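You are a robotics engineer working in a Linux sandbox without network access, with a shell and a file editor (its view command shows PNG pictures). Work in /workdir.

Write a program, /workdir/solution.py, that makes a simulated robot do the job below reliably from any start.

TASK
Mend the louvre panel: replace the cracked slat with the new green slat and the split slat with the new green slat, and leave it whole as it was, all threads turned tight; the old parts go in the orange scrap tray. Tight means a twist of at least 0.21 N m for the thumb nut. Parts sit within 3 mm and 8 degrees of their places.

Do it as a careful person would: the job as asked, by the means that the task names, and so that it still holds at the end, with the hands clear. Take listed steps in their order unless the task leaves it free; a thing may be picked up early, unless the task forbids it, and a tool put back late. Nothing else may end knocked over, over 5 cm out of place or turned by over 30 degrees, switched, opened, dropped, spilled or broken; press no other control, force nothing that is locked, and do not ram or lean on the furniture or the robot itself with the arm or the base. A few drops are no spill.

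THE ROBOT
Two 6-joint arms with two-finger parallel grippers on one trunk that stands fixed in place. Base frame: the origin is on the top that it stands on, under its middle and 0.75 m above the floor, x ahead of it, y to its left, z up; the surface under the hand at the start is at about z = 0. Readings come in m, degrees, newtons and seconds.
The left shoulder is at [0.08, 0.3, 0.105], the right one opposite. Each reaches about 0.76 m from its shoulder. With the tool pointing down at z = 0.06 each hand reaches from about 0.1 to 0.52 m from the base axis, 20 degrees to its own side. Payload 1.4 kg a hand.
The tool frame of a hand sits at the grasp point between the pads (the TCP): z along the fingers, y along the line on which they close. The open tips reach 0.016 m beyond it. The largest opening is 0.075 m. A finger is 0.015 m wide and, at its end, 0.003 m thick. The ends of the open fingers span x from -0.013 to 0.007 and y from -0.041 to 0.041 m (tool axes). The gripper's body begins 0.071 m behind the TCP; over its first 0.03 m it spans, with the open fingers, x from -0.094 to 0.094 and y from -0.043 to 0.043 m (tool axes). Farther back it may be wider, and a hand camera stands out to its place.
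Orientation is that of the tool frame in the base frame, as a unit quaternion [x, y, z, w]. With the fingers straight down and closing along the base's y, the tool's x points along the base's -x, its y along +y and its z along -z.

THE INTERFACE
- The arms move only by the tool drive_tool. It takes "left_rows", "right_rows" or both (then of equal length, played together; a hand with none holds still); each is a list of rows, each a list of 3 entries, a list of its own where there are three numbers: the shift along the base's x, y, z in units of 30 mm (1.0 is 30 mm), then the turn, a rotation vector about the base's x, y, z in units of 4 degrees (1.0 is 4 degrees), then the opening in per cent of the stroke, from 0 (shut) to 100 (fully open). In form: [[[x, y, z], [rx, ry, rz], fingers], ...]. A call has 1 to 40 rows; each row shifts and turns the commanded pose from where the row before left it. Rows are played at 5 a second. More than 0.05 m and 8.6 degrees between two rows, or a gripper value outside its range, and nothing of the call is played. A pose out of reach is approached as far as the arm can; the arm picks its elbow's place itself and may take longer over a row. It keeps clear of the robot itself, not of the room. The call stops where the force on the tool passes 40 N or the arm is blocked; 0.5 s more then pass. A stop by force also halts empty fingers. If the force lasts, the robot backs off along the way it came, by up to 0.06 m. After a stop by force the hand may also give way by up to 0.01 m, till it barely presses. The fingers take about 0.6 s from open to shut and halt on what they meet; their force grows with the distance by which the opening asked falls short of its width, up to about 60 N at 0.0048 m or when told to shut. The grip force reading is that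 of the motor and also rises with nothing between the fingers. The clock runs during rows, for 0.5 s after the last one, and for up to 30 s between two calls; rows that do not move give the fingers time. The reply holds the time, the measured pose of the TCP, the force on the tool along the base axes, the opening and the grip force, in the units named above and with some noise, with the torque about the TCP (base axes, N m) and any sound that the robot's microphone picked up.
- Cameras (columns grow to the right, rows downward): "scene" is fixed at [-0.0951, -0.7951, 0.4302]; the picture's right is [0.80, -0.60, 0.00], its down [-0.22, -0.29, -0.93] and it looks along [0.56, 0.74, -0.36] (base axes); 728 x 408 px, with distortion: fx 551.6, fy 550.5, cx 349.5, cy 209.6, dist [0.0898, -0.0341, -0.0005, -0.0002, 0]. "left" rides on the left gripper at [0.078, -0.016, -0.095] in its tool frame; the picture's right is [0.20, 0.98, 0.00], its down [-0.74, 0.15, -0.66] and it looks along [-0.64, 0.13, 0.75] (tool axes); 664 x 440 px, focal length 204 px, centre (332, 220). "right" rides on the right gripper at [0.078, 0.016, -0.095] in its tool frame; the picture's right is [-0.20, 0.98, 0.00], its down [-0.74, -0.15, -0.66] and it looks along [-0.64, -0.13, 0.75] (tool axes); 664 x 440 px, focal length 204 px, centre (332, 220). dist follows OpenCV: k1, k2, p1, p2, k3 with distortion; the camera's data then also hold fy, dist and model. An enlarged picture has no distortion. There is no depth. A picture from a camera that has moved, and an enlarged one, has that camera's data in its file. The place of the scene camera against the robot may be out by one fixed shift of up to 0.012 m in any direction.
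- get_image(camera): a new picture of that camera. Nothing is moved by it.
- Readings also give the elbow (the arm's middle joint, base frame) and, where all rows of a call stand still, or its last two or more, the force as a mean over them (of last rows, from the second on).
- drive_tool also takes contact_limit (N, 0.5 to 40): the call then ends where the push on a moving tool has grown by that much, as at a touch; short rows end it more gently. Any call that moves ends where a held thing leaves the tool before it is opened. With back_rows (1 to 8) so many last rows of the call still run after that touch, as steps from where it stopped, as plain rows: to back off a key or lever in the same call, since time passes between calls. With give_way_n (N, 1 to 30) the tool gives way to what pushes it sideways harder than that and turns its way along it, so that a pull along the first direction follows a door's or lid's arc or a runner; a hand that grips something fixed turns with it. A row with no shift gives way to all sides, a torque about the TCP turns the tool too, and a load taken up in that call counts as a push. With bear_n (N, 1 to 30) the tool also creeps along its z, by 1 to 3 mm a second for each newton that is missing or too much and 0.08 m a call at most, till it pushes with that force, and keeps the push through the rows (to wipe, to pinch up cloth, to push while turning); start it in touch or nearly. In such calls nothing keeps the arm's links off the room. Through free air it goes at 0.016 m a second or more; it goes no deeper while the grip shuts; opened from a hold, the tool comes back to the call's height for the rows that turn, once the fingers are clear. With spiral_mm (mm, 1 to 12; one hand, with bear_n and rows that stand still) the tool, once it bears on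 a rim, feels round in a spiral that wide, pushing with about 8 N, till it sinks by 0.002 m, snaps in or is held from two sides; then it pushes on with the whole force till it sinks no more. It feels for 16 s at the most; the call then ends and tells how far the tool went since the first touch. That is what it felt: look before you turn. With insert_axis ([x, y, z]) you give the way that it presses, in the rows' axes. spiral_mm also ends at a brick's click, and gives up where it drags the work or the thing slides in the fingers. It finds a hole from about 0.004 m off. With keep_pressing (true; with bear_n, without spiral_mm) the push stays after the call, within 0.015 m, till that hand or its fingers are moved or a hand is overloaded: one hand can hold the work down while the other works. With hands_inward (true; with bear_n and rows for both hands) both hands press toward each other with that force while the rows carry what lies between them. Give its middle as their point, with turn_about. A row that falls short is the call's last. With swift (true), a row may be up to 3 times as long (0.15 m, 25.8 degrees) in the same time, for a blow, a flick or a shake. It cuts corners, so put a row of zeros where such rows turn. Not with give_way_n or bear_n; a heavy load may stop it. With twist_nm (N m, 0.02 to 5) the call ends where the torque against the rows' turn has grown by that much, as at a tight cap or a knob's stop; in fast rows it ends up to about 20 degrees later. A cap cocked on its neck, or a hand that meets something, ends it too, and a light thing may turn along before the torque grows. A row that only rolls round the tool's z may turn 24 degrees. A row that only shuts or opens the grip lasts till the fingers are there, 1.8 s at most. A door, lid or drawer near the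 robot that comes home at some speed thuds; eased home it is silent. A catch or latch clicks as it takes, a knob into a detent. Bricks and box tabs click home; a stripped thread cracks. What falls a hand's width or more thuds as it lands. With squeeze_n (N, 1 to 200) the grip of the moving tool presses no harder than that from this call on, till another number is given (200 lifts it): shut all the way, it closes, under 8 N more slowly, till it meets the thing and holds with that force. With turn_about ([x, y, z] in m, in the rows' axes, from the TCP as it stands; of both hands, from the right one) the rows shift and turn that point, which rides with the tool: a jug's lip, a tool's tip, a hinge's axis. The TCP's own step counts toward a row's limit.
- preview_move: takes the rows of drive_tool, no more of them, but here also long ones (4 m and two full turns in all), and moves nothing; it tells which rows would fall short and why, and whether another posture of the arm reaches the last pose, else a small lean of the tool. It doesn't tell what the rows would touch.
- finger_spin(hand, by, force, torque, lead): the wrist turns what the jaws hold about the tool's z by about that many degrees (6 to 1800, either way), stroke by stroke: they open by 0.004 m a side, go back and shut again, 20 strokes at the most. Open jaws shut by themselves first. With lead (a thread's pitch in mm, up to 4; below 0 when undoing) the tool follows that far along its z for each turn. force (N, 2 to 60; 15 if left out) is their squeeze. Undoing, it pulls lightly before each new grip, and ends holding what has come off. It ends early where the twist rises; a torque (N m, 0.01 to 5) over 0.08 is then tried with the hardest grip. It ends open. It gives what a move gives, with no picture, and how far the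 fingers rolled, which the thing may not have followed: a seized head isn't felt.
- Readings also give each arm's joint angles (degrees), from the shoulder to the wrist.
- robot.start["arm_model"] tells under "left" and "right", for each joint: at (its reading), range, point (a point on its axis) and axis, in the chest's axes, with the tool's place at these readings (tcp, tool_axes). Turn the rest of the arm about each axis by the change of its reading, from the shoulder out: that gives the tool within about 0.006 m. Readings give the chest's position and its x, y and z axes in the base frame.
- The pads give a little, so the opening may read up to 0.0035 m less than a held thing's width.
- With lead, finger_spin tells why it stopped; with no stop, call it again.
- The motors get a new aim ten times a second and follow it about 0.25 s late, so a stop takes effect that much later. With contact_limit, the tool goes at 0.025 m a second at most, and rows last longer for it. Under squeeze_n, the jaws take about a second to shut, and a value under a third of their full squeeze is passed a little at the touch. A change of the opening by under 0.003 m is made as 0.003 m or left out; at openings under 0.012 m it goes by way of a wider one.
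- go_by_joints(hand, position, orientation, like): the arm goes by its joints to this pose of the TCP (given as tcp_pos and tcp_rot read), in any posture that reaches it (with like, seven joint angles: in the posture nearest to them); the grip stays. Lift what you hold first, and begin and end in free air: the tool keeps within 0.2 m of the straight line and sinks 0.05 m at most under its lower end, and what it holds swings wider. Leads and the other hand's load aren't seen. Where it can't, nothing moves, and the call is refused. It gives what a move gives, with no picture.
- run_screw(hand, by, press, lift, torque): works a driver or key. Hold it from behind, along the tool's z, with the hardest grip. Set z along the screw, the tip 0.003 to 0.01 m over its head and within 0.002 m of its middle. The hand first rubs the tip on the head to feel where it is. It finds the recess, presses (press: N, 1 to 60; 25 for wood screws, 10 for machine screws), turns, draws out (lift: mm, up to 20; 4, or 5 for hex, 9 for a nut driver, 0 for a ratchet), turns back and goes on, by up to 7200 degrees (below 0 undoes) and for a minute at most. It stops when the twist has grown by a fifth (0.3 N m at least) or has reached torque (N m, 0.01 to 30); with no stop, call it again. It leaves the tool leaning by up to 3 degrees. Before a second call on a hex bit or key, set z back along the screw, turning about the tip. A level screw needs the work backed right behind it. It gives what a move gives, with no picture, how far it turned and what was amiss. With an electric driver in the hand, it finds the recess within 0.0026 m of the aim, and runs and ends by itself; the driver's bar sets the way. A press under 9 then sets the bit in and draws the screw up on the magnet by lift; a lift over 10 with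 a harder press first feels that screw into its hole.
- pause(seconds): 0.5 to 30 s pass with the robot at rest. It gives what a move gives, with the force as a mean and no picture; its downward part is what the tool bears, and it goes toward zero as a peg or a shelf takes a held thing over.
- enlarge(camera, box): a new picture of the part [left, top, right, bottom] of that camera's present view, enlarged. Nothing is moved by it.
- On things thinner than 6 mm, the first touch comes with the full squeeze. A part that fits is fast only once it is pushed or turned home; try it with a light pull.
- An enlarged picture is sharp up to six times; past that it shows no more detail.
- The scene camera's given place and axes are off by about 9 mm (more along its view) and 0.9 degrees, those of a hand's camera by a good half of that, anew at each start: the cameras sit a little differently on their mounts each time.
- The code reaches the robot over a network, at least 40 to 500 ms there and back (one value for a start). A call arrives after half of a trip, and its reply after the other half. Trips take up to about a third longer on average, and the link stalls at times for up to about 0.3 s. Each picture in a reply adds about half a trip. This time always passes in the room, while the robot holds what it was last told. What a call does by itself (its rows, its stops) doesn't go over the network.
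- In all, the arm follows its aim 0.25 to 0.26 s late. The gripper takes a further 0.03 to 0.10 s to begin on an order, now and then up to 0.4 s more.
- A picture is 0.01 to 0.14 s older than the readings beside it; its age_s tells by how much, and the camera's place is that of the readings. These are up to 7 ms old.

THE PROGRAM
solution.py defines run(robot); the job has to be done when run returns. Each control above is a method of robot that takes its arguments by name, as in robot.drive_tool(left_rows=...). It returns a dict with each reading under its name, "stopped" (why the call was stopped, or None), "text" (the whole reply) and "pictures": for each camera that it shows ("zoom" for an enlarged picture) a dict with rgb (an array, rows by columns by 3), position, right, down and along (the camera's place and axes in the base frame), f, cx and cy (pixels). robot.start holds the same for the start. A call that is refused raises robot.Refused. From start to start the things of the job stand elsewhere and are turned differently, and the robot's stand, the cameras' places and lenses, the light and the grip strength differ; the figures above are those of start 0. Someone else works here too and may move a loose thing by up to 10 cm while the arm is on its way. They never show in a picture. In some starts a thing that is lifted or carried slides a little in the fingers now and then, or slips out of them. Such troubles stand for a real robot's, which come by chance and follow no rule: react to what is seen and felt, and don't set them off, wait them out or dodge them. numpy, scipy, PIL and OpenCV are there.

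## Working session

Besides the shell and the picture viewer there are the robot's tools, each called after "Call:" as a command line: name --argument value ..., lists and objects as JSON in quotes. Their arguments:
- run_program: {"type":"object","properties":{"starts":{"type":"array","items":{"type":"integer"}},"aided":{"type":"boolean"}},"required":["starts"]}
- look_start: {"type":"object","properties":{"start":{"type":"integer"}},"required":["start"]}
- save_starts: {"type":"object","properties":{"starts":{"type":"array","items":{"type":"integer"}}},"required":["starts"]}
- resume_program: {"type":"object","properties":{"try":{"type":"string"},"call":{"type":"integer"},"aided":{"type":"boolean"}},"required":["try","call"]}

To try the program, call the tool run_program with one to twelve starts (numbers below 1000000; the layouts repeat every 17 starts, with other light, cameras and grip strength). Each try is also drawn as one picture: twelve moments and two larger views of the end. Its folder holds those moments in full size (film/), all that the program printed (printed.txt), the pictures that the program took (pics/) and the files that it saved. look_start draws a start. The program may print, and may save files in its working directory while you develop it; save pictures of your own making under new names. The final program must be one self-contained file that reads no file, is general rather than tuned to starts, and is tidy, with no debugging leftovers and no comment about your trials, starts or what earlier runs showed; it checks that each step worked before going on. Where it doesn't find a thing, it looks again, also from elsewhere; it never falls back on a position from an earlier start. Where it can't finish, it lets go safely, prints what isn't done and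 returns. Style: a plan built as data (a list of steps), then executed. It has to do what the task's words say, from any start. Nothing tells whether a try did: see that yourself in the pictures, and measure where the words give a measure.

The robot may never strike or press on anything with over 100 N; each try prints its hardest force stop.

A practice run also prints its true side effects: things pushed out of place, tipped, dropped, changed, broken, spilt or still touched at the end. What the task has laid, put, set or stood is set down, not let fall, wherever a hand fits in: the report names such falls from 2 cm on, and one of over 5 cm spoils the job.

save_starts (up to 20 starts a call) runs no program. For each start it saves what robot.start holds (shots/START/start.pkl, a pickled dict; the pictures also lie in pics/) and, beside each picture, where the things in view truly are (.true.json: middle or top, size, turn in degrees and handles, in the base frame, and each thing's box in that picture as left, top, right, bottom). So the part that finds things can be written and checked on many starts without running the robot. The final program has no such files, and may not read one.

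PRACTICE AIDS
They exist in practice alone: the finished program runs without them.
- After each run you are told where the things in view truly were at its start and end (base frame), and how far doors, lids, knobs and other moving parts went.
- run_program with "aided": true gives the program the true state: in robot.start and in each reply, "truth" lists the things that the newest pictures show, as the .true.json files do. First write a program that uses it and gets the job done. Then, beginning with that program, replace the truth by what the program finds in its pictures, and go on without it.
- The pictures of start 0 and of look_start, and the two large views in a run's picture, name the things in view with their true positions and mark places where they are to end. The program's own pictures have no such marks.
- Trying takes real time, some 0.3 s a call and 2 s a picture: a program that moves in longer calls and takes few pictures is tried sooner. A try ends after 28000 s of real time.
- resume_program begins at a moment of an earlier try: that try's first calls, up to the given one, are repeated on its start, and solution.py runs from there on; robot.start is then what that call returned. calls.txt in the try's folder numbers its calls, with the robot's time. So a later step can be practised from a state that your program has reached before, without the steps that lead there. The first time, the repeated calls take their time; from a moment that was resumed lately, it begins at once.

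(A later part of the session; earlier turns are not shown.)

Call:
run_program --starts '[165,166,168,169,170,171,173,175,176,177,179,180]'

```text
start 165: the program ran to its end; ended at 1566 s after 962 calls; force stops 0; side effects: none; picture: runs/034_start165/film.png
truly, at the start (base frame, m): green louvre frame middle [0.328, -0.19, 0.025], turned -92.0 degrees; green slat middle [0.326, -0.09, 0.021], turned -92.0 degrees; green slat middle [0.32, 0.225, 0.03], turned -97.0 degrees; green slat middle [0.323, -0.17, 0.021], turned -92.0 degrees; green slat middle [0.321, -0.21, 0.021], turned -92.0 degrees; green slat middle [0.312, 0.164, 0.03], turned -97.0 degrees; green slat middle [0.318, -0.29, 0.021], turned -92.0 degrees; cover strip middle [0.232, -0.186, 0.032], turned -92.0 degrees; cover strip middle [0.412, -0.194, 0.032], turned -92.0 degrees; thumb nut middle [0.232, -0.186, 0.044], turned -92.0 degrees; thumb nut middle [0.412, -0.194, 0.044], turned -92.0 degrees; cracked slat middle [0.325, -0.13, 0.021], turned -92.0 degrees; split slat middle [0.319, -0.25, 0.021], turned -92.0 degrees; orange scrap tray top [0.32, 0.37, 0.004], turned -90.0 degrees; orange scrap tray middle [0.32, 0.37, 0.015], turned -90.0 degrees; slat rest middle [0.316, 0.194, 0.012], turned -97.0 degrees
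truly, at the end (base frame, m): green louvre frame middle [0.324, -0.189, 0.025], turned -94.0 degrees; green slat middle [0.327, -0.089, 0.021], turned -94.0 degrees; green slat middle [0.314, -0.248, 0.021], turned -95.0 degrees; green slat middle [0.32, -0.168, 0.021], turned -94.0 degrees; green slat middle [0.317, -0.208, 0.021], turned -94.0 degrees; green slat middle [0.324, -0.129, 0.021], turned -94.0 degrees; green slat middle [0.311, -0.288, 0.021], turned -94.0 degrees; cover strip middle [0.229, -0.183, 0.032], turned -94.0 degrees; cover strip middle [0.408, -0.196, 0.032], turned -94.0 degrees; thumb nut middle [0.229, -0.182, 0.044], turned 59.0 degrees; thumb nut middle [0.408, -0.196, 0.044], turned 54.0 degrees; cracked slat middle [0.323, 0.404, 0.012], turned -91.0 degrees; split slat middle [0.322, 0.347, 0.012], turned -91.0 degrees; orange scrap tray top [0.32, 0.374, 0.004], turned -90.0 degrees; orange scrap tray middle [0.32, 0.374, 0.015], turned -90.0 degrees; slat rest middle [0.316, 0.194, 0.012], turned -97.0 degrees
truly, parts that move: mosquito heater switch turns from -7 (shut) to 7 (open) degrees: -7 at the start, -7 to -7 on the way, -7 at the end; desk fan speed dial turns from 0 (shut) to 120 (open) degrees: 0 at the start, 0 to 0 on the way, 0 at the end
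The panel is mended.

start 166: the program ran to its end; ended at 1460 s after 950 calls; force stops 0; side effects: none; picture: runs/034_start166/film.png
truly, at the start (base frame, m): green louvre frame middle [0.306, -0.168, 0.025], turned -103.0 degrees; green slat middle [0.324, -0.07, 0.021], turned -103.0 degrees; green slat middle [0.269, 0.233, 0.03], turned -96.0 degrees; green slat middle [0.306, -0.148, 0.021], turned -103.0 degrees; green slat middle [0.296, -0.187, 0.021], turned -103.0 degrees; green slat middle [0.262, 0.171, 0.03], turned -96.0 degrees; green slat middle [0.278, -0.264, 0.021], turned -103.0 degrees; cover strip middle [0.213, -0.146, 0.032], turned -103.0 degrees; cover strip middle [0.389, -0.188, 0.032], turned -103.0 degrees; thumb nut middle [0.213, -0.146, 0.044], turned -103.0 degrees; thumb nut middle [0.389, -0.188, 0.044], turned -103.0 degrees; cracked slat middle [0.315, -0.109, 0.021], turned -103.0 degrees; split slat middle [0.287, -0.225, 0.021], turned -103.0 degrees; louvre leaflet middle [0.57, -0.285, 0.133], turned -90.0 degrees; orange scrap tray middle [0.27, 0.37, 0.015], turned -90.0 degrees; slat rest middle [0.265, 0.202, 0.012], turned -96.0 degrees
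truly, at the end (base frame, m): green louvre frame middle [0.305, -0.168, 0.025], turned -103.0 degrees; green slat middle [0.323, -0.069, 0.021], turned -103.0 degrees; green slat middle [0.287, -0.225, 0.021], turned -103.0 degrees; green slat middle [0.305, -0.147, 0.021], turned -103.0 degrees; green slat middle [0.296, -0.186, 0.021], turned -103.0 degrees; green slat middle [0.314, -0.108, 0.021], turned -103.0 degrees; green slat middle [0.278, -0.264, 0.021], turned -103.0 degrees; cover strip middle [0.213, -0.146, 0.032], turned -103.0 degrees; cover strip middle [0.388, -0.186, 0.032], turned -103.0 degrees; thumb nut middle [0.212, -0.146, 0.044], turned 43.0 degrees; thumb nut middle [0.388, -0.187, 0.044], turned 33.0 degrees; cracked slat middle [0.269, 0.4, 0.012], turned -89.0 degrees; split slat middle [0.27, 0.34, 0.012], turned -89.0 degrees; orange scrap tray top [0.27, 0.37, 0.004], turned -90.0 degrees; orange scrap tray middle [0.27, 0.37, 0.015], turned -90.0 degrees; desk fan speed dial middle [0.417, 0.553, 0.047], turned to 0.0 degrees (shut 0.0, open 120.0)
truly, parts that move: desk fan speed dial turns from 0 (shut) to 120 (open) degrees: 0 at the start, 0 to 0 on the way, 0 at the end; mosquito heater switch turns from -7 (shut) to 7 (open) degrees: -7 at the start, -7 to -7 on the way, -7 at the end
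The panel is mended.

start 168: the program ran to its end; ended at 1691 s after 952 calls; force stops 0; side effects: none; picture: runs/034_start168/film.png
truly, at the start (base frame, m): green louvre frame middle [0.361, -0.185, 0.025], turned -96.0 degrees; green slat middle [0.366, -0.085, 0.021], turned -96.0 degrees; green slat middle [0.34, 0.222, 0.03], turned -85.0 degrees; green slat middle [0.358, -0.164, 0.021], turned -96.0 degrees; green slat middle [0.353, -0.204, 0.021], turned -96.0 degrees; green slat middle [0.346, 0.16, 0.03], turned -85.0 degrees; green slat middle [0.345, -0.284, 0.021], turned -96.0 degrees; cover strip middle [0.266, -0.175, 0.032], turned -96.0 degrees; cover strip middle [0.445, -0.194, 0.032], turned -96.0 degrees; thumb nut middle [0.266, -0.175, 0.044], turned -96.0 degrees; thumb nut middle [0.445, -0.194, 0.044], turned -96.0 degrees; cracked slat middle [0.362, -0.124, 0.021], turned -96.0 degrees; split slat middle [0.349, -0.244, 0.021], turned -96.0 degrees; orange scrap tray top [0.311, 0.365, 0.004], turned -93.0 degrees; orange scrap tray middle [0.311, 0.365, 0.015], turned -93.0 degrees; slat rest middle [0.343, 0.191, 0.012], turned -85.0 degrees
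truly, at the end (base frame, m): green louvre frame middle [0.362, -0.185, 0.025], turned -97.0 degrees; green slat middle [0.369, -0.085, 0.021], turned -97.0 degrees; green slat middle [0.35, -0.244, 0.021], turned -97.0 degrees; green slat middle [0.358, -0.164, 0.021], turned -97.0 degrees; green slat middle [0.354, -0.204, 0.021], turned -97.0 degrees; green slat middle [0.365, -0.124, 0.021], turned -97.0 degrees; green slat middle [0.344, -0.283, 0.021], turned -97.0 degrees; cover strip middle [0.267, -0.173, 0.032], turned -97.0 degrees; cover strip middle [0.446, -0.195, 0.032], turned -97.0 degrees; thumb nut middle [0.267, -0.173, 0.044], turned 52.0 degrees; thumb nut middle [0.445, -0.195, 0.044], turned 44.0 degrees; cracked slat middle [0.314, 0.401, 0.012], turned -93.0 degrees; split slat middle [0.31, 0.344, 0.012], turned -93.0 degrees; orange scrap tray top [0.311, 0.373, 0.004], turned -93.0 degrees; orange scrap tray middle [0.311, 0.373, 0.015], turned -93.0 degrees; desk fan speed dial middle [0.467, 0.553, 0.047], turned to 0.0 degrees (shut 0.0, open 120.0)
truly, parts that move: desk fan speed dial turns from 0 (shut) to 120 (open) degrees: 0 at the start, 0 to 0 on the way, 0 at the end; mosquito heater switch turns from -7 (shut) to 7 (open) degrees: -7 at the start, -7 to -7 on the way, -7 at the end
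The panel is mended.

start 169: the program ran to its end; ended at 1479 s after 968 calls; force stops 0; side effects: none; picture: runs/034_start169/film.png
truly, at the start (base frame, m): green louvre frame middle [0.339, -0.185, 0.025], turned -95.0 degrees; green slat middle [0.343, -0.085, 0.021], turned -95.0 degrees; green slat middle [0.313, 0.2, 0.03], turned -91.0 degrees; green slat middle [0.336, -0.165, 0.021], turned -95.0 degrees; green slat middle [0.332, -0.205, 0.021], turned -95.0 degrees; green slat middle [0.311, 0.138, 0.03], turned -91.0 degrees; green slat middle [0.325, -0.284, 0.021], turned -95.0 degrees; cover strip middle [0.244, -0.177, 0.032], turned -95.0 degrees; cover strip middle [0.424, -0.193, 0.032], turned -95.0 degrees; thumb nut middle [0.244, -0.177, 0.044], turned -95.0 degrees; thumb nut middle [0.424, -0.193, 0.044], turned -95.0 degrees; cracked slat middle [0.339, -0.125, 0.021], turned -95.0 degrees; split slat middle [0.329, -0.244, 0.021], turned -95.0 degrees; orange scrap tray top [0.331, 0.352, 0.004], turned -90.0 degrees; orange scrap tray middle [0.331, 0.352, 0.015], turned -90.0 degrees; slat rest middle [0.312, 0.169, 0.012], turned -91.0 degrees
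truly, at the end (base frame, m): green louvre frame middle [0.342, -0.181, 0.025], turned -95.0 degrees; green slat middle [0.345, -0.081, 0.021], turned -95.0 degrees; green slat middle [0.332, -0.24, 0.021], turned -95.0 degrees; green slat middle [0.338, -0.16, 0.021], turned -95.0 degrees; green slat middle [0.336, -0.201, 0.021], turned -95.0 degrees; green slat middle [0.341, -0.121, 0.021], turned -95.0 degrees; green slat middle [0.329, -0.28, 0.021], turned -95.0 degrees; cover strip middle [0.247, -0.174, 0.032], turned -95.0 degrees; cover strip middle [0.427, -0.188, 0.032], turned -95.0 degrees; thumb nut middle [0.247, -0.173, 0.044], turned 53.0 degrees; thumb nut middle [0.427, -0.188, 0.044], turned 54.0 degrees; cracked slat middle [0.331, 0.388, 0.012], turned -91.0 degrees; split slat middle [0.331, 0.328, 0.012], turned -92.0 degrees; orange scrap tray top [0.33, 0.355, 0.004], turned -90.0 degrees; orange scrap tray middle [0.33, 0.355, 0.015], turned -90.0 degrees; desk fan speed dial middle [0.467, 0.553, 0.047], turned to 0.0 degrees (shut 0.0, open 120.0)
truly, parts that move: desk fan speed dial turns from 0 (shut) to 120 (open) degrees: 0 at the start, 0 to 0 on the way, 0 at the end; mosquito heater switch turns from -7 (shut) to 7 (open) degrees: -7 at the start, -7 to -7 on the way, -7 at the end
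The panel is mended.

start 170: the program ran to its end; ended at 1358 s after 917 calls; force stops 0; side effects: none; picture: runs/034_start170/film.png
truly, at the start (base frame, m): green louvre frame middle [0.359, -0.162, 0.025], turned -83.0 degrees; green slat middle [0.342, -0.063, 0.021], turned -83.0 degrees; green slat middle [0.333, 0.21, 0.03], turned -104.0 degrees; green slat middle [0.352, -0.143, 0.021], turned -83.0 degrees; green slat middle [0.356, -0.182, 0.021], turned -83.0 degrees; green slat middle [0.318, 0.15, 0.03], turned -104.0 degrees; green slat middle [0.366, -0.262, 0.021], turned -83.0 degrees; cover strip middle [0.265, -0.173, 0.032], turned -83.0 degrees; cover strip middle [0.443, -0.152, 0.032], turned -83.0 degrees; thumb nut middle [0.265, -0.173, 0.044], turned -83.0 degrees; thumb nut middle [0.443, -0.152, 0.044], turned -83.0 degrees; cracked slat middle [0.347, -0.103, 0.021], turned -83.0 degrees; split slat middle [0.361, -0.222, 0.021], turned -83.0 degrees; orange scrap tray top [0.326, 0.365, 0.004], turned -92.0 degrees; orange scrap tray middle [0.326, 0.365, 0.015], turned -92.0 degrees; slat rest middle [0.326, 0.18, 0.012], turned -104.0 degrees
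truly, at the end (base frame, m): green louvre frame middle [0.358, -0.162, 0.025], turned -85.0 degrees; green slat middle [0.343, -0.063, 0.021], turned -85.0 degrees; green slat middle [0.357, -0.223, 0.021], turned -85.0 degrees; green slat middle [0.35, -0.143, 0.021], turned -85.0 degrees; green slat middle [0.353, -0.183, 0.021], turned -85.0 degrees; green slat middle [0.346, -0.103, 0.021], turned -85.0 degrees; green slat middle [0.361, -0.262, 0.021], turned -85.0 degrees; cover strip middle [0.262, -0.17, 0.032], turned -85.0 degrees; cover strip middle [0.442, -0.156, 0.032], turned -85.0 degrees; thumb nut middle [0.262, -0.171, 0.044], turned 73.0 degrees; thumb nut middle [0.442, -0.155, 0.044], turned 58.0 degrees; cracked slat middle [0.327, 0.403, 0.012], turned -92.0 degrees; split slat middle [0.326, 0.343, 0.012], turned -92.0 degrees; orange scrap tray top [0.326, 0.373, 0.004], turned -92.0 degrees; orange scrap tray middle [0.326, 0.373, 0.015], turned -92.0 degrees; desk fan speed dial middle [0.467, 0.553, 0.047], turned to 0.0 degrees (shut 0.0, open 120.0)
truly, parts that move: desk fan speed dial turns from 0 (shut) to 120 (open) degrees: 0 at the start, 0 to 0 on the way, 0 at the end; mosquito heater switch turns from -7 (shut) to 7 (open) degrees: -7 at the start, -7 to -7 on the way, -7 at the end
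The panel is mended.

start 171: the program ran to its end; ended at 1430 s after 971 calls; force stops 0; side effects: none; picture: runs/034_start171/film.png
truly, at the start (base frame, m): green louvre frame middle [0.373, -0.184, 0.025], turned -91.0 degrees; green slat middle [0.368, -0.084, 0.021], turned -91.0 degrees; green slat middle [0.33, 0.204, 0.03], turned -77.0 degrees; green slat middle [0.367, -0.164, 0.021], turned -91.0 degrees; green slat middle [0.367, -0.204, 0.021], turned -91.0 degrees; green slat middle [0.344, 0.144, 0.03], turned -77.0 degrees; green slat middle [0.366, -0.284, 0.021], turned -91.0 degrees; cover strip middle [0.277, -0.183, 0.032], turned -91.0 degrees; cover strip middle [0.457, -0.185, 0.032], turned -91.0 degrees; thumb nut middle [0.277, -0.183, 0.044], turned -91.0 degrees; thumb nut middle [0.457, -0.185, 0.044], turned -91.0 degrees; cracked slat middle [0.368, -0.124, 0.021], turned -91.0 degrees; split slat middle [0.366, -0.244, 0.021], turned -91.0 degrees; orange scrap tray top [0.329, 0.368, 0.004], turned -88.0 degrees; orange scrap tray middle [0.329, 0.368, 0.015], turned -88.0 degrees; slat rest middle [0.337, 0.174, 0.012], turned -77.0 degrees
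truly, at the end (base frame, m): green louvre frame middle [0.372, -0.181, 0.025], turned -91.0 degrees; green slat middle [0.368, -0.081, 0.021], turned -91.0 degrees; green slat middle [0.365, -0.241, 0.021], turned -91.0 degrees; green slat middle [0.367, -0.161, 0.021], turned -91.0 degrees; green slat middle [0.366, -0.201, 0.021], turned -91.0 degrees; green slat middle [0.368, -0.121, 0.021], turned -91.0 degrees; green slat middle [0.364, -0.281, 0.021], turned -91.0 degrees; cover strip middle [0.277, -0.179, 0.032], turned -91.0 degrees; cover strip middle [0.457, -0.183, 0.032], turned -91.0 degrees; thumb nut middle [0.276, -0.18, 0.044], turned 55.0 degrees; thumb nut middle [0.456, -0.183, 0.044], turned 61.0 degrees; cracked slat middle [0.328, 0.408, 0.012], turned -88.0 degrees; split slat middle [0.33, 0.347, 0.012], turned -88.0 degrees; orange scrap tray top [0.329, 0.375, 0.004], turned -88.0 degrees; orange scrap tray middle [0.329, 0.375, 0.015], turned -88.0 degrees; desk fan speed dial middle [0.467, 0.553, 0.047], turned to 0.0 degrees (shut 0.0, open 120.0)
truly, parts that move: desk fan speed dial turns from 0 (shut) to 120 (open) degrees: 0 at the start, 0 to 0 on the way, 0 at the end; mosquito heater switch turns from -7 (shut) to 7 (open) degrees: -7 at the start, -7 to -7 on the way, -7 at the end
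While trying to put on the near nut: a nut slipped out of the fingers.
The panel is mended.

start 173: the program ran to its end; ended at 1563 s after 1032 calls; force stops 0; side effects: none; picture: runs/034_start173/film.png
truly, at the start (base frame, m): green louvre frame middle [0.358, -0.164, 0.025], turned -92.0 degrees; green slat middle [0.357, -0.064, 0.021], turned -92.0 degrees; green slat middle [0.322, 0.238, 0.03], turned -94.0 degrees; green slat middle [0.354, -0.144, 0.021], turned -92.0 degrees; green slat middle [0.352, -0.183, 0.021], turned -92.0 degrees; green slat middle [0.318, 0.176, 0.03], turned -94.0 degrees; green slat middle [0.349, -0.263, 0.021], turned -92.0 degrees; cover strip middle [0.263, -0.16, 0.032], turned -92.0 degrees; cover strip middle [0.443, -0.167, 0.032], turned -92.0 degrees; thumb nut middle [0.263, -0.16, 0.044], turned -92.0 degrees; thumb nut middle [0.443, -0.167, 0.044], turned -92.0 degrees; cracked slat middle [0.355, -0.104, 0.021], turned -92.0 degrees; split slat middle [0.35, -0.223, 0.021], turned -92.0 degrees; orange scrap tray top [0.32, 0.37, 0.004], turned -90.0 degrees; orange scrap tray middle [0.32, 0.37, 0.015], turned -90.0 degrees; slat rest middle [0.32, 0.207, 0.012], turned -94.0 degrees
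truly, at the end (base frame, m): green louvre frame middle [0.357, -0.16, 0.025], turned -94.0 degrees; green slat middle [0.358, -0.06, 0.021], turned -94.0 degrees; green slat middle [0.349, -0.22, 0.021], turned -94.0 degrees; green slat middle [0.353, -0.14, 0.021], turned -94.0 degrees; green slat middle [0.351, -0.18, 0.021], turned -94.0 degrees; green slat middle [0.356, -0.1, 0.021], turned -94.0 degrees; green slat middle [0.346, -0.26, 0.021], turned -94.0 degrees; cover strip middle [0.262, -0.155, 0.032], turned -94.0 degrees; cover strip middle [0.442, -0.165, 0.032], turned -93.0 degrees; thumb nut middle [0.262, -0.155, 0.044], turned 61.0 degrees; thumb nut middle [0.442, -0.166, 0.044], turned 57.0 degrees; cracked slat middle [0.325, 0.406, 0.012], turned -91.0 degrees; split slat middle [0.318, 0.349, 0.012], turned -94.0 degrees; orange scrap tray top [0.32, 0.371, 0.004], turned -90.0 degrees; orange scrap tray middle [0.32, 0.371, 0.015], turned -90.0 degrees; slat rest middle [0.32, 0.207, 0.012], turned -94.0 degrees
truly, parts that move: mosquito heater switch turns from -7 (shut) to 7 (open) degrees: -7 at the start, -7 to -7 on the way, -7 at the end; desk fan speed dial turns from 0 (shut) to 120 (open) degrees: 0 at the start, 0 to 0 on the way, 0 at the end
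While trying to take off the near strip: a strip slipped out of the fingers.
The panel is mended.

start 175: the program ran to its end; ended at 1502 s after 1017 calls; force stops 0; side effects: none; picture: runs/034_start175/film.png
truly, at the start (base frame, m): green louvre frame middle [0.33, -0.169, 0.025], turned -99.0 degrees; green slat middle [0.341, -0.07, 0.021], turned -99.0 degrees; green slat middle [0.33, 0.225, 0.03], turned -91.0 degrees; green slat middle [0.328, -0.149, 0.021], turned -99.0 degrees; green slat middle [0.321, -0.188, 0.021], turned -99.0 degrees; green slat middle [0.329, 0.163, 0.03], turned -91.0 degrees; green slat middle [0.308, -0.267, 0.021], turned -99.0 degrees; cover strip middle [0.236, -0.154, 0.032], turned -99.0 degrees; cover strip middle [0.413, -0.183, 0.032], turned -99.0 degrees; thumb nut middle [0.236, -0.154, 0.044], turned -99.0 degrees; thumb nut middle [0.413, -0.183, 0.044], turned -99.0 degrees; cracked slat middle [0.334, -0.109, 0.021], turned -99.0 degrees; split slat middle [0.315, -0.228, 0.021], turned -99.0 degrees; orange scrap tray top [0.333, 0.362, 0.004], turned -88.0 degrees; orange scrap tray middle [0.333, 0.362, 0.015], turned -88.0 degrees; slat rest middle [0.33, 0.194, 0.012], turned -91.0 degrees
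truly, at the end (base frame, m): green louvre frame middle [0.328, -0.165, 0.025], turned -101.0 degrees; green slat middle [0.341, -0.066, 0.021], turned -101.0 degrees; green slat middle [0.313, -0.223, 0.021], turned -101.0 degrees; green slat middle [0.327, -0.144, 0.021], turned -101.0 degrees; green slat middle [0.32, -0.184, 0.021], turned -100.0 degrees; green slat middle [0.334, -0.105, 0.021], turned -101.0 degrees; green slat middle [0.306, -0.262, 0.021], turned -101.0 degrees; cover strip middle [0.234, -0.147, 0.032], turned -100.0 degrees; cover strip middle [0.412, -0.181, 0.032], turned -100.0 degrees; thumb nut middle [0.235, -0.148, 0.044], turned 45.0 degrees; thumb nut middle [0.412, -0.181, 0.044], turned 37.0 degrees; cracked slat middle [0.335, 0.394, 0.012], turned -87.0 degrees; split slat middle [0.333, 0.339, 0.012], turned -87.0 degrees; orange scrap tray top [0.333, 0.367, 0.004], turned -88.0 degrees; orange scrap tray middle [0.333, 0.367, 0.015], turned -88.0 degrees; slat rest middle [0.33, 0.194, 0.012], turned -91.0 degrees
truly, parts that move: desk fan speed dial turns from 0 (shut) to 120 (open) degrees: 0 at the start, 0 to 0 on the way, 0 at the end; mosquito heater switch turns from -7 (shut) to 7 (open) degrees: -7 at the start, -7 to -7 on the way, -7 at the end
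The panel is mended.

start 176: the program ran to its end; ended at 1575 s after 1018 calls; force stops 0; side effects: none; picture: runs/034_start176/film.png
truly, at the start (base frame, m): green louvre frame middle [0.338, -0.181, 0.025], turned -96.0 degrees; green slat middle [0.343, -0.081, 0.021], turned -96.0 degrees; green slat middle [0.335, 0.213, 0.03], turned -80.0 degrees; green slat middle [0.335, -0.16, 0.021], turned -96.0 degrees; green slat middle [0.331, -0.2, 0.021], turned -96.0 degrees; green slat middle [0.346, 0.152, 0.03], turned -80.0 degrees; green slat middle [0.322, -0.28, 0.021], turned -96.0 degrees; cover strip middle [0.243, -0.171, 0.032], turned -96.0 degrees; cover strip middle [0.422, -0.189, 0.032], turned -96.0 degrees; thumb nut middle [0.243, -0.171, 0.044], turned -96.0 degrees; thumb nut middle [0.422, -0.189, 0.044], turned -96.0 degrees; cracked slat middle [0.339, -0.12, 0.021], turned -96.0 degrees; split slat middle [0.326, -0.24, 0.021], turned -96.0 degrees; orange scrap tray top [0.313, 0.358, 0.004], turned -91.0 degrees; orange scrap tray middle [0.313, 0.358, 0.015], turned -91.0 degrees; slat rest middle [0.34, 0.182, 0.012], turned -80.0 degrees
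truly, at the end (base frame, m): green louvre frame middle [0.335, -0.18, 0.025], turned -96.0 degrees; green slat middle [0.341, -0.08, 0.021], turned -96.0 degrees; green slat middle [0.323, -0.239, 0.021], turned -96.0 degrees; green slat middle [0.332, -0.159, 0.021], turned -96.0 degrees; green slat middle [0.328, -0.199, 0.021], turned -96.0 degrees; green slat middle [0.336, -0.119, 0.021], turned -96.0 degrees; green slat middle [0.319, -0.279, 0.021], turned -96.0 degrees; cover strip middle [0.24, -0.17, 0.032], turned -96.0 degrees; cover strip middle [0.419, -0.189, 0.032], turned -96.0 degrees; thumb nut middle [0.24, -0.17, 0.044], turned 52.0 degrees; thumb nut middle [0.419, -0.189, 0.044], turned 35.0 degrees; cracked slat middle [0.317, 0.4, 0.012], turned -92.0 degrees; split slat middle [0.312, 0.338, 0.012], turned -92.0 degrees; orange scrap tray top [0.313, 0.367, 0.004], turned -91.0 degrees; orange scrap tray middle [0.313, 0.367, 0.015], turned -91.0 degrees; desk fan speed dial middle [0.467, 0.553, 0.047], turned to 0.0 degrees (shut 0.0, open 120.0)
truly, parts that move: desk fan speed dial turns from 0 (shut) to 120 (open) degrees: 0 at the start, 0 to 0 on the way, 0 at the end; mosquito heater switch turns from -7 (shut) to 7 (open) degrees: -7 at the start, -7 to -7 on the way, -7 at the end
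The panel is mended.

start 177: the program ran to its end; ended at 1421 s after 955 calls; force stops 0; side effects: none; picture: runs/034_start177/film.png
truly, at the start (base frame, m): green louvre frame middle [0.338, -0.171, 0.025], turned -102.0 degrees; green slat middle [0.354, -0.072, 0.021], turned -102.0 degrees; green slat middle [0.328, 0.243, 0.03], turned -89.0 degrees; green slat middle [0.337, -0.15, 0.021], turned -102.0 degrees; green slat middle [0.329, -0.189, 0.021], turned -102.0 degrees; green slat middle [0.329, 0.181, 0.03], turned -89.0 degrees; green slat middle [0.312, -0.268, 0.021], turned -102.0 degrees; cover strip middle [0.245, -0.151, 0.032], turned -102.0 degrees; cover strip middle [0.421, -0.189, 0.032], turned -102.0 degrees; thumb nut middle [0.421, -0.189, 0.044], turned -102.0 degrees; cracked slat middle [0.346, -0.111, 0.021], turned -102.0 degrees; split slat middle [0.32, -0.229, 0.021], turned -102.0 degrees; orange scrap tray top [0.332, 0.37, 0.004], turned -90.0 degrees; orange scrap tray middle [0.332, 0.37, 0.015], turned -90.0 degrees; slat rest middle [0.328, 0.212, 0.012], turned -89.0 degrees; louvre leaflet middle [0.62, -0.285, 0.133], turned -90.0 degrees
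truly, at the end (base frame, m): green louvre frame middle [0.34, -0.172, 0.025], turned -103.0 degrees; green slat middle [0.358, -0.074, 0.021], turned -103.0 degrees; green slat middle [0.321, -0.23, 0.021], turned -104.0 degrees; green slat middle [0.339, -0.151, 0.021], turned -103.0 degrees; green slat middle [0.33, -0.19, 0.021], turned -103.0 degrees; green slat middle [0.349, -0.113, 0.021], turned -103.0 degrees; green slat middle [0.312, -0.268, 0.021], turned -103.0 degrees; cover strip middle [0.246, -0.151, 0.032], turned -103.0 degrees; cover strip middle [0.423, -0.192, 0.032], turned -103.0 degrees; thumb nut middle [0.247, -0.151, 0.044], turned 43.0 degrees; thumb nut middle [0.422, -0.192, 0.044], turned 40.0 degrees; cracked slat middle [0.335, 0.41, 0.012], turned -92.0 degrees; split slat middle [0.332, 0.349, 0.012], turned -93.0 degrees; orange scrap tray top [0.332, 0.379, 0.004], turned -90.0 degrees; orange scrap tray middle [0.332, 0.379, 0.015], turned -90.0 degrees; slat rest middle [0.328, 0.212, 0.012], turned -89.0 degrees
truly, parts that move: desk fan speed dial turns from 0 (shut) to 120 (open) degrees: 0 at the start, 0 to 0 on the way, 0 at the end; mosquito heater switch turns from -7 (shut) to 7 (open) degrees: -7 at the start, -7 to -7 on the way, -7 at the end
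The panel is mended.

start 179: the program ran to its end; ended at 1480 s after 992 calls; force stops 0; side effects: none; picture: runs/034_start179/film.png
truly, at the start (base frame, m): green louvre frame middle [0.359, -0.177, 0.025], turned -80.0 degrees; green slat middle [0.337, -0.079, 0.021], turned -80.0 degrees; green slat middle [0.318, 0.214, 0.03], turned -85.0 degrees; green slat middle [0.35, -0.158, 0.021], turned -80.0 degrees; green slat middle [0.357, -0.198, 0.021], turned -80.0 degrees; green slat middle [0.323, 0.152, 0.03], turned -85.0 degrees; green slat middle [0.37, -0.277, 0.021], turned -80.0 degrees; cover strip middle [0.264, -0.193, 0.032], turned -80.0 degrees; cover strip middle [0.442, -0.163, 0.032], turned -80.0 degrees; thumb nut middle [0.264, -0.193, 0.044], turned -80.0 degrees; thumb nut middle [0.442, -0.163, 0.044], turned -80.0 degrees; cracked slat middle [0.343, -0.119, 0.021], turned -80.0 degrees; split slat middle [0.363, -0.237, 0.021], turned -80.0 degrees; orange scrap tray top [0.322, 0.362, 0.004], turned -86.0 degrees; orange scrap tray middle [0.322, 0.362, 0.015], turned -86.0 degrees; slat rest middle [0.321, 0.183, 0.012], turned -85.0 degrees
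truly, at the end (base frame, m): green louvre frame middle [0.355, -0.174, 0.025], turned -81.0 degrees; green slat middle [0.335, -0.076, 0.021], turned -81.0 degrees; green slat middle [0.359, -0.235, 0.021], turned -82.0 degrees; green slat middle [0.347, -0.156, 0.021], turned -81.0 degrees; green slat middle [0.353, -0.195, 0.021], turned -81.0 degrees; green slat middle [0.342, -0.116, 0.021], turned -81.0 degrees; green slat middle [0.365, -0.274, 0.021], turned -81.0 degrees; cover strip middle [0.261, -0.188, 0.032], turned -82.0 degrees; cover strip middle [0.439, -0.162, 0.032], turned -81.0 degrees; thumb nut middle [0.261, -0.189, 0.044], turned 75.0 degrees; thumb nut middle [0.439, -0.162, 0.044], turned 79.0 degrees; cracked slat middle [0.324, 0.399, 0.012], turned -88.0 degrees; split slat middle [0.327, 0.339, 0.012], turned -86.0 degrees; orange scrap tray top [0.321, 0.366, 0.004], turned -86.0 degrees; orange scrap tray middle [0.321, 0.366, 0.015], turned -86.0 degrees; desk fan speed dial middle [0.467, 0.553, 0.047], turned to 0.0 degrees (shut 0.0, open 120.0)
truly, parts that move: desk fan speed dial turns from 0 (shut) to 120 (open) degrees: 0 at the start, 0 to 0 on the way, 0 at the end; mosquito heater switch turns from -7 (shut) to 7 (open) degrees: -7 at the start, -7 to -7 on the way, -7 at the end
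The panel is mended.

start 180: the program ran to its end; ended at 1340 s after 947 calls; force stops 0; side effects: none; picture: runs/034_start180/film.png
truly, at the start (base frame, m): green louvre frame middle [0.295, -0.168, 0.025], turned -104.0 degrees; green slat middle [0.314, -0.07, 0.021], turned -104.0 degrees; green slat middle [0.264, 0.23, 0.03], turned -83.0 degrees; green slat middle [0.295, -0.147, 0.021], turned -104.0 degrees; green slat middle [0.285, -0.186, 0.021], turned -104.0 degrees; green slat middle [0.272, 0.168, 0.03], turned -83.0 degrees; green slat middle [0.266, -0.264, 0.021], turned -104.0 degrees; cover strip middle [0.203, -0.145, 0.032], turned -104.0 degrees; cover strip middle [0.377, -0.189, 0.032], turned -104.0 degrees; thumb nut middle [0.203, -0.145, 0.044], turned -104.0 degrees; thumb nut middle [0.377, -0.189, 0.044], turned -104.0 degrees; cracked slat middle [0.304, -0.109, 0.021], turned -104.0 degrees; split slat middle [0.275, -0.225, 0.021], turned -104.0 degrees; orange scrap tray top [0.27, 0.37, 0.004], turned -90.0 degrees; louvre leaflet middle [0.57, -0.285, 0.133], turned -90.0 degrees; orange scrap tray middle [0.27, 0.37, 0.015], turned -90.0 degrees
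truly, at the end (base frame, m): green louvre frame middle [0.289, -0.169, 0.025], turned -104.0 degrees; green slat middle [0.309, -0.07, 0.021], turned -105.0 degrees; green slat middle [0.268, -0.225, 0.021], turned -105.0 degrees; green slat middle [0.289, -0.147, 0.021], turned -104.0 degrees; green slat middle [0.279, -0.187, 0.021], turned -104.0 degrees; green slat middle [0.299, -0.11, 0.021], turned -104.0 degrees; green slat middle [0.259, -0.264, 0.021], turned -104.0 degrees; cover strip middle [0.196, -0.145, 0.032], turned -104.0 degrees; cover strip middle [0.371, -0.189, 0.032], turned -104.0 degrees; thumb nut middle [0.196, -0.145, 0.044], turned 37.0 degrees; thumb nut middle [0.371, -0.19, 0.044], turned 36.0 degrees; cracked slat middle [0.273, 0.412, 0.012], turned -91.0 degrees; split slat middle [0.27, 0.355, 0.012], turned -92.0 degrees; orange scrap tray top [0.27, 0.378, 0.004], turned -90.0 degrees; orange scrap tray middle [0.27, 0.378, 0.015], turned -90.0 degrees; desk fan speed dial middle [0.417, 0.553, 0.047], turned to 0.0 degrees (shut 0.0, open 120.0)
truly, parts that move: desk fan speed dial turns from 0 (shut) to 120 (open) degrees: 0 at the start, 0 to 0 on the way, 0 at the end; mosquito heater switch turns from -7 (shut) to 7 (open) degrees: -7 at the start, -7 to -7 on the way, -7 at the end
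The panel is mended.
```

View /workdir/runs/034_start173/film.png

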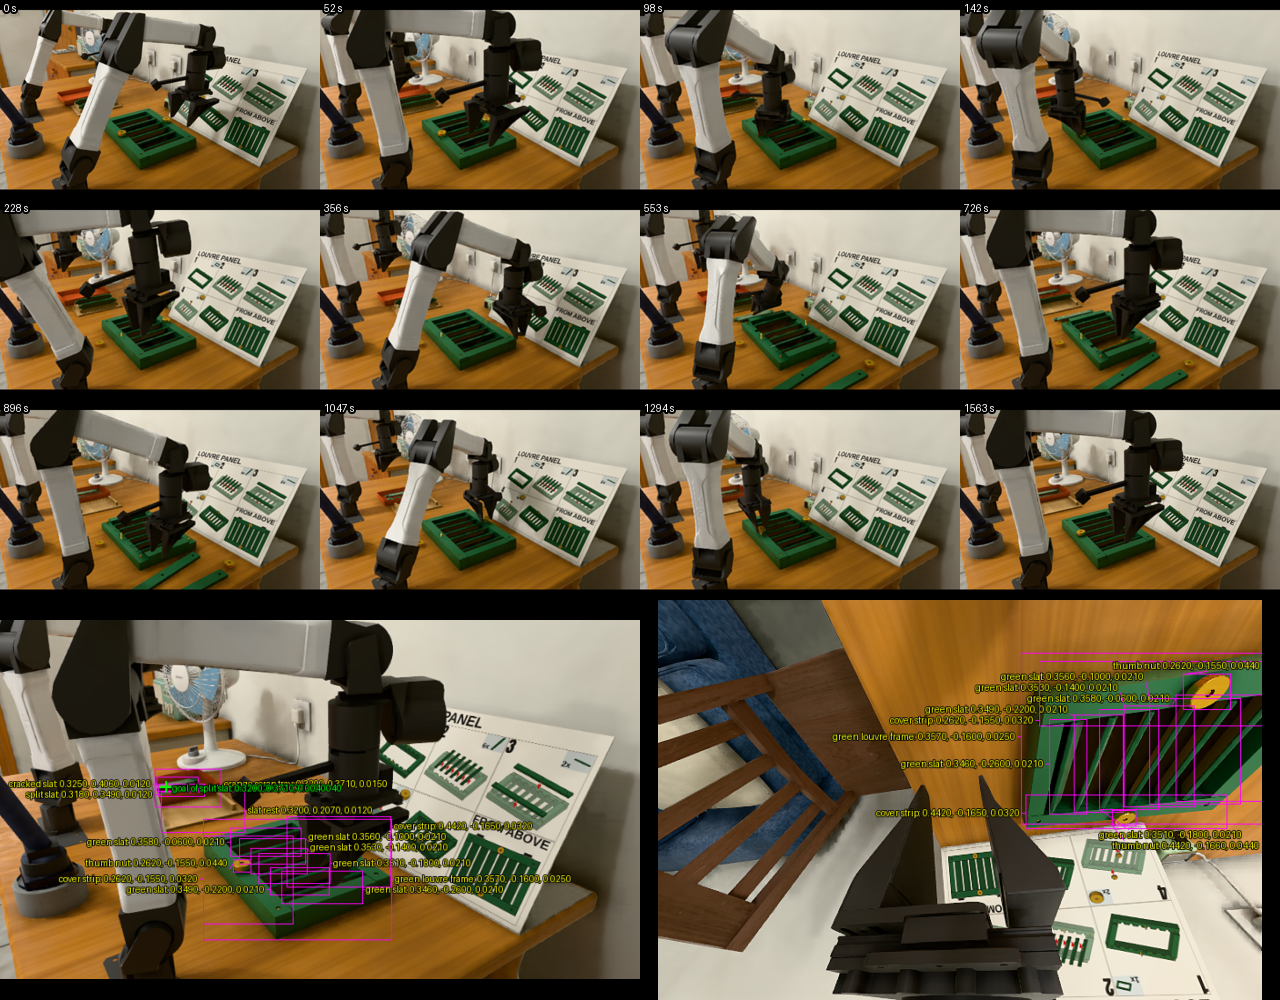

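```bash
cd /workdir && cmp solution.py runs/034_start180/solution.py && echo "solution.py is the file that ran"; grep -n -i -E "DEV|truth|pickle|debug|trial|[^_]open\(" solution.py; tail -12 solution.py
```

```text
solution.py is the file that ran
            print(f"While trying to {name}: {trouble}.")
    return False


def run(robot):
    job = Job(robot)
    for number, step in enumerate(PLAN):
        if not carry_out(job, robot, *step):
            job.give_up()
            print("Not done:", "; ".join(name for name, *_ in PLAN[number:]))
            return
    print("The panel is mended.")
```

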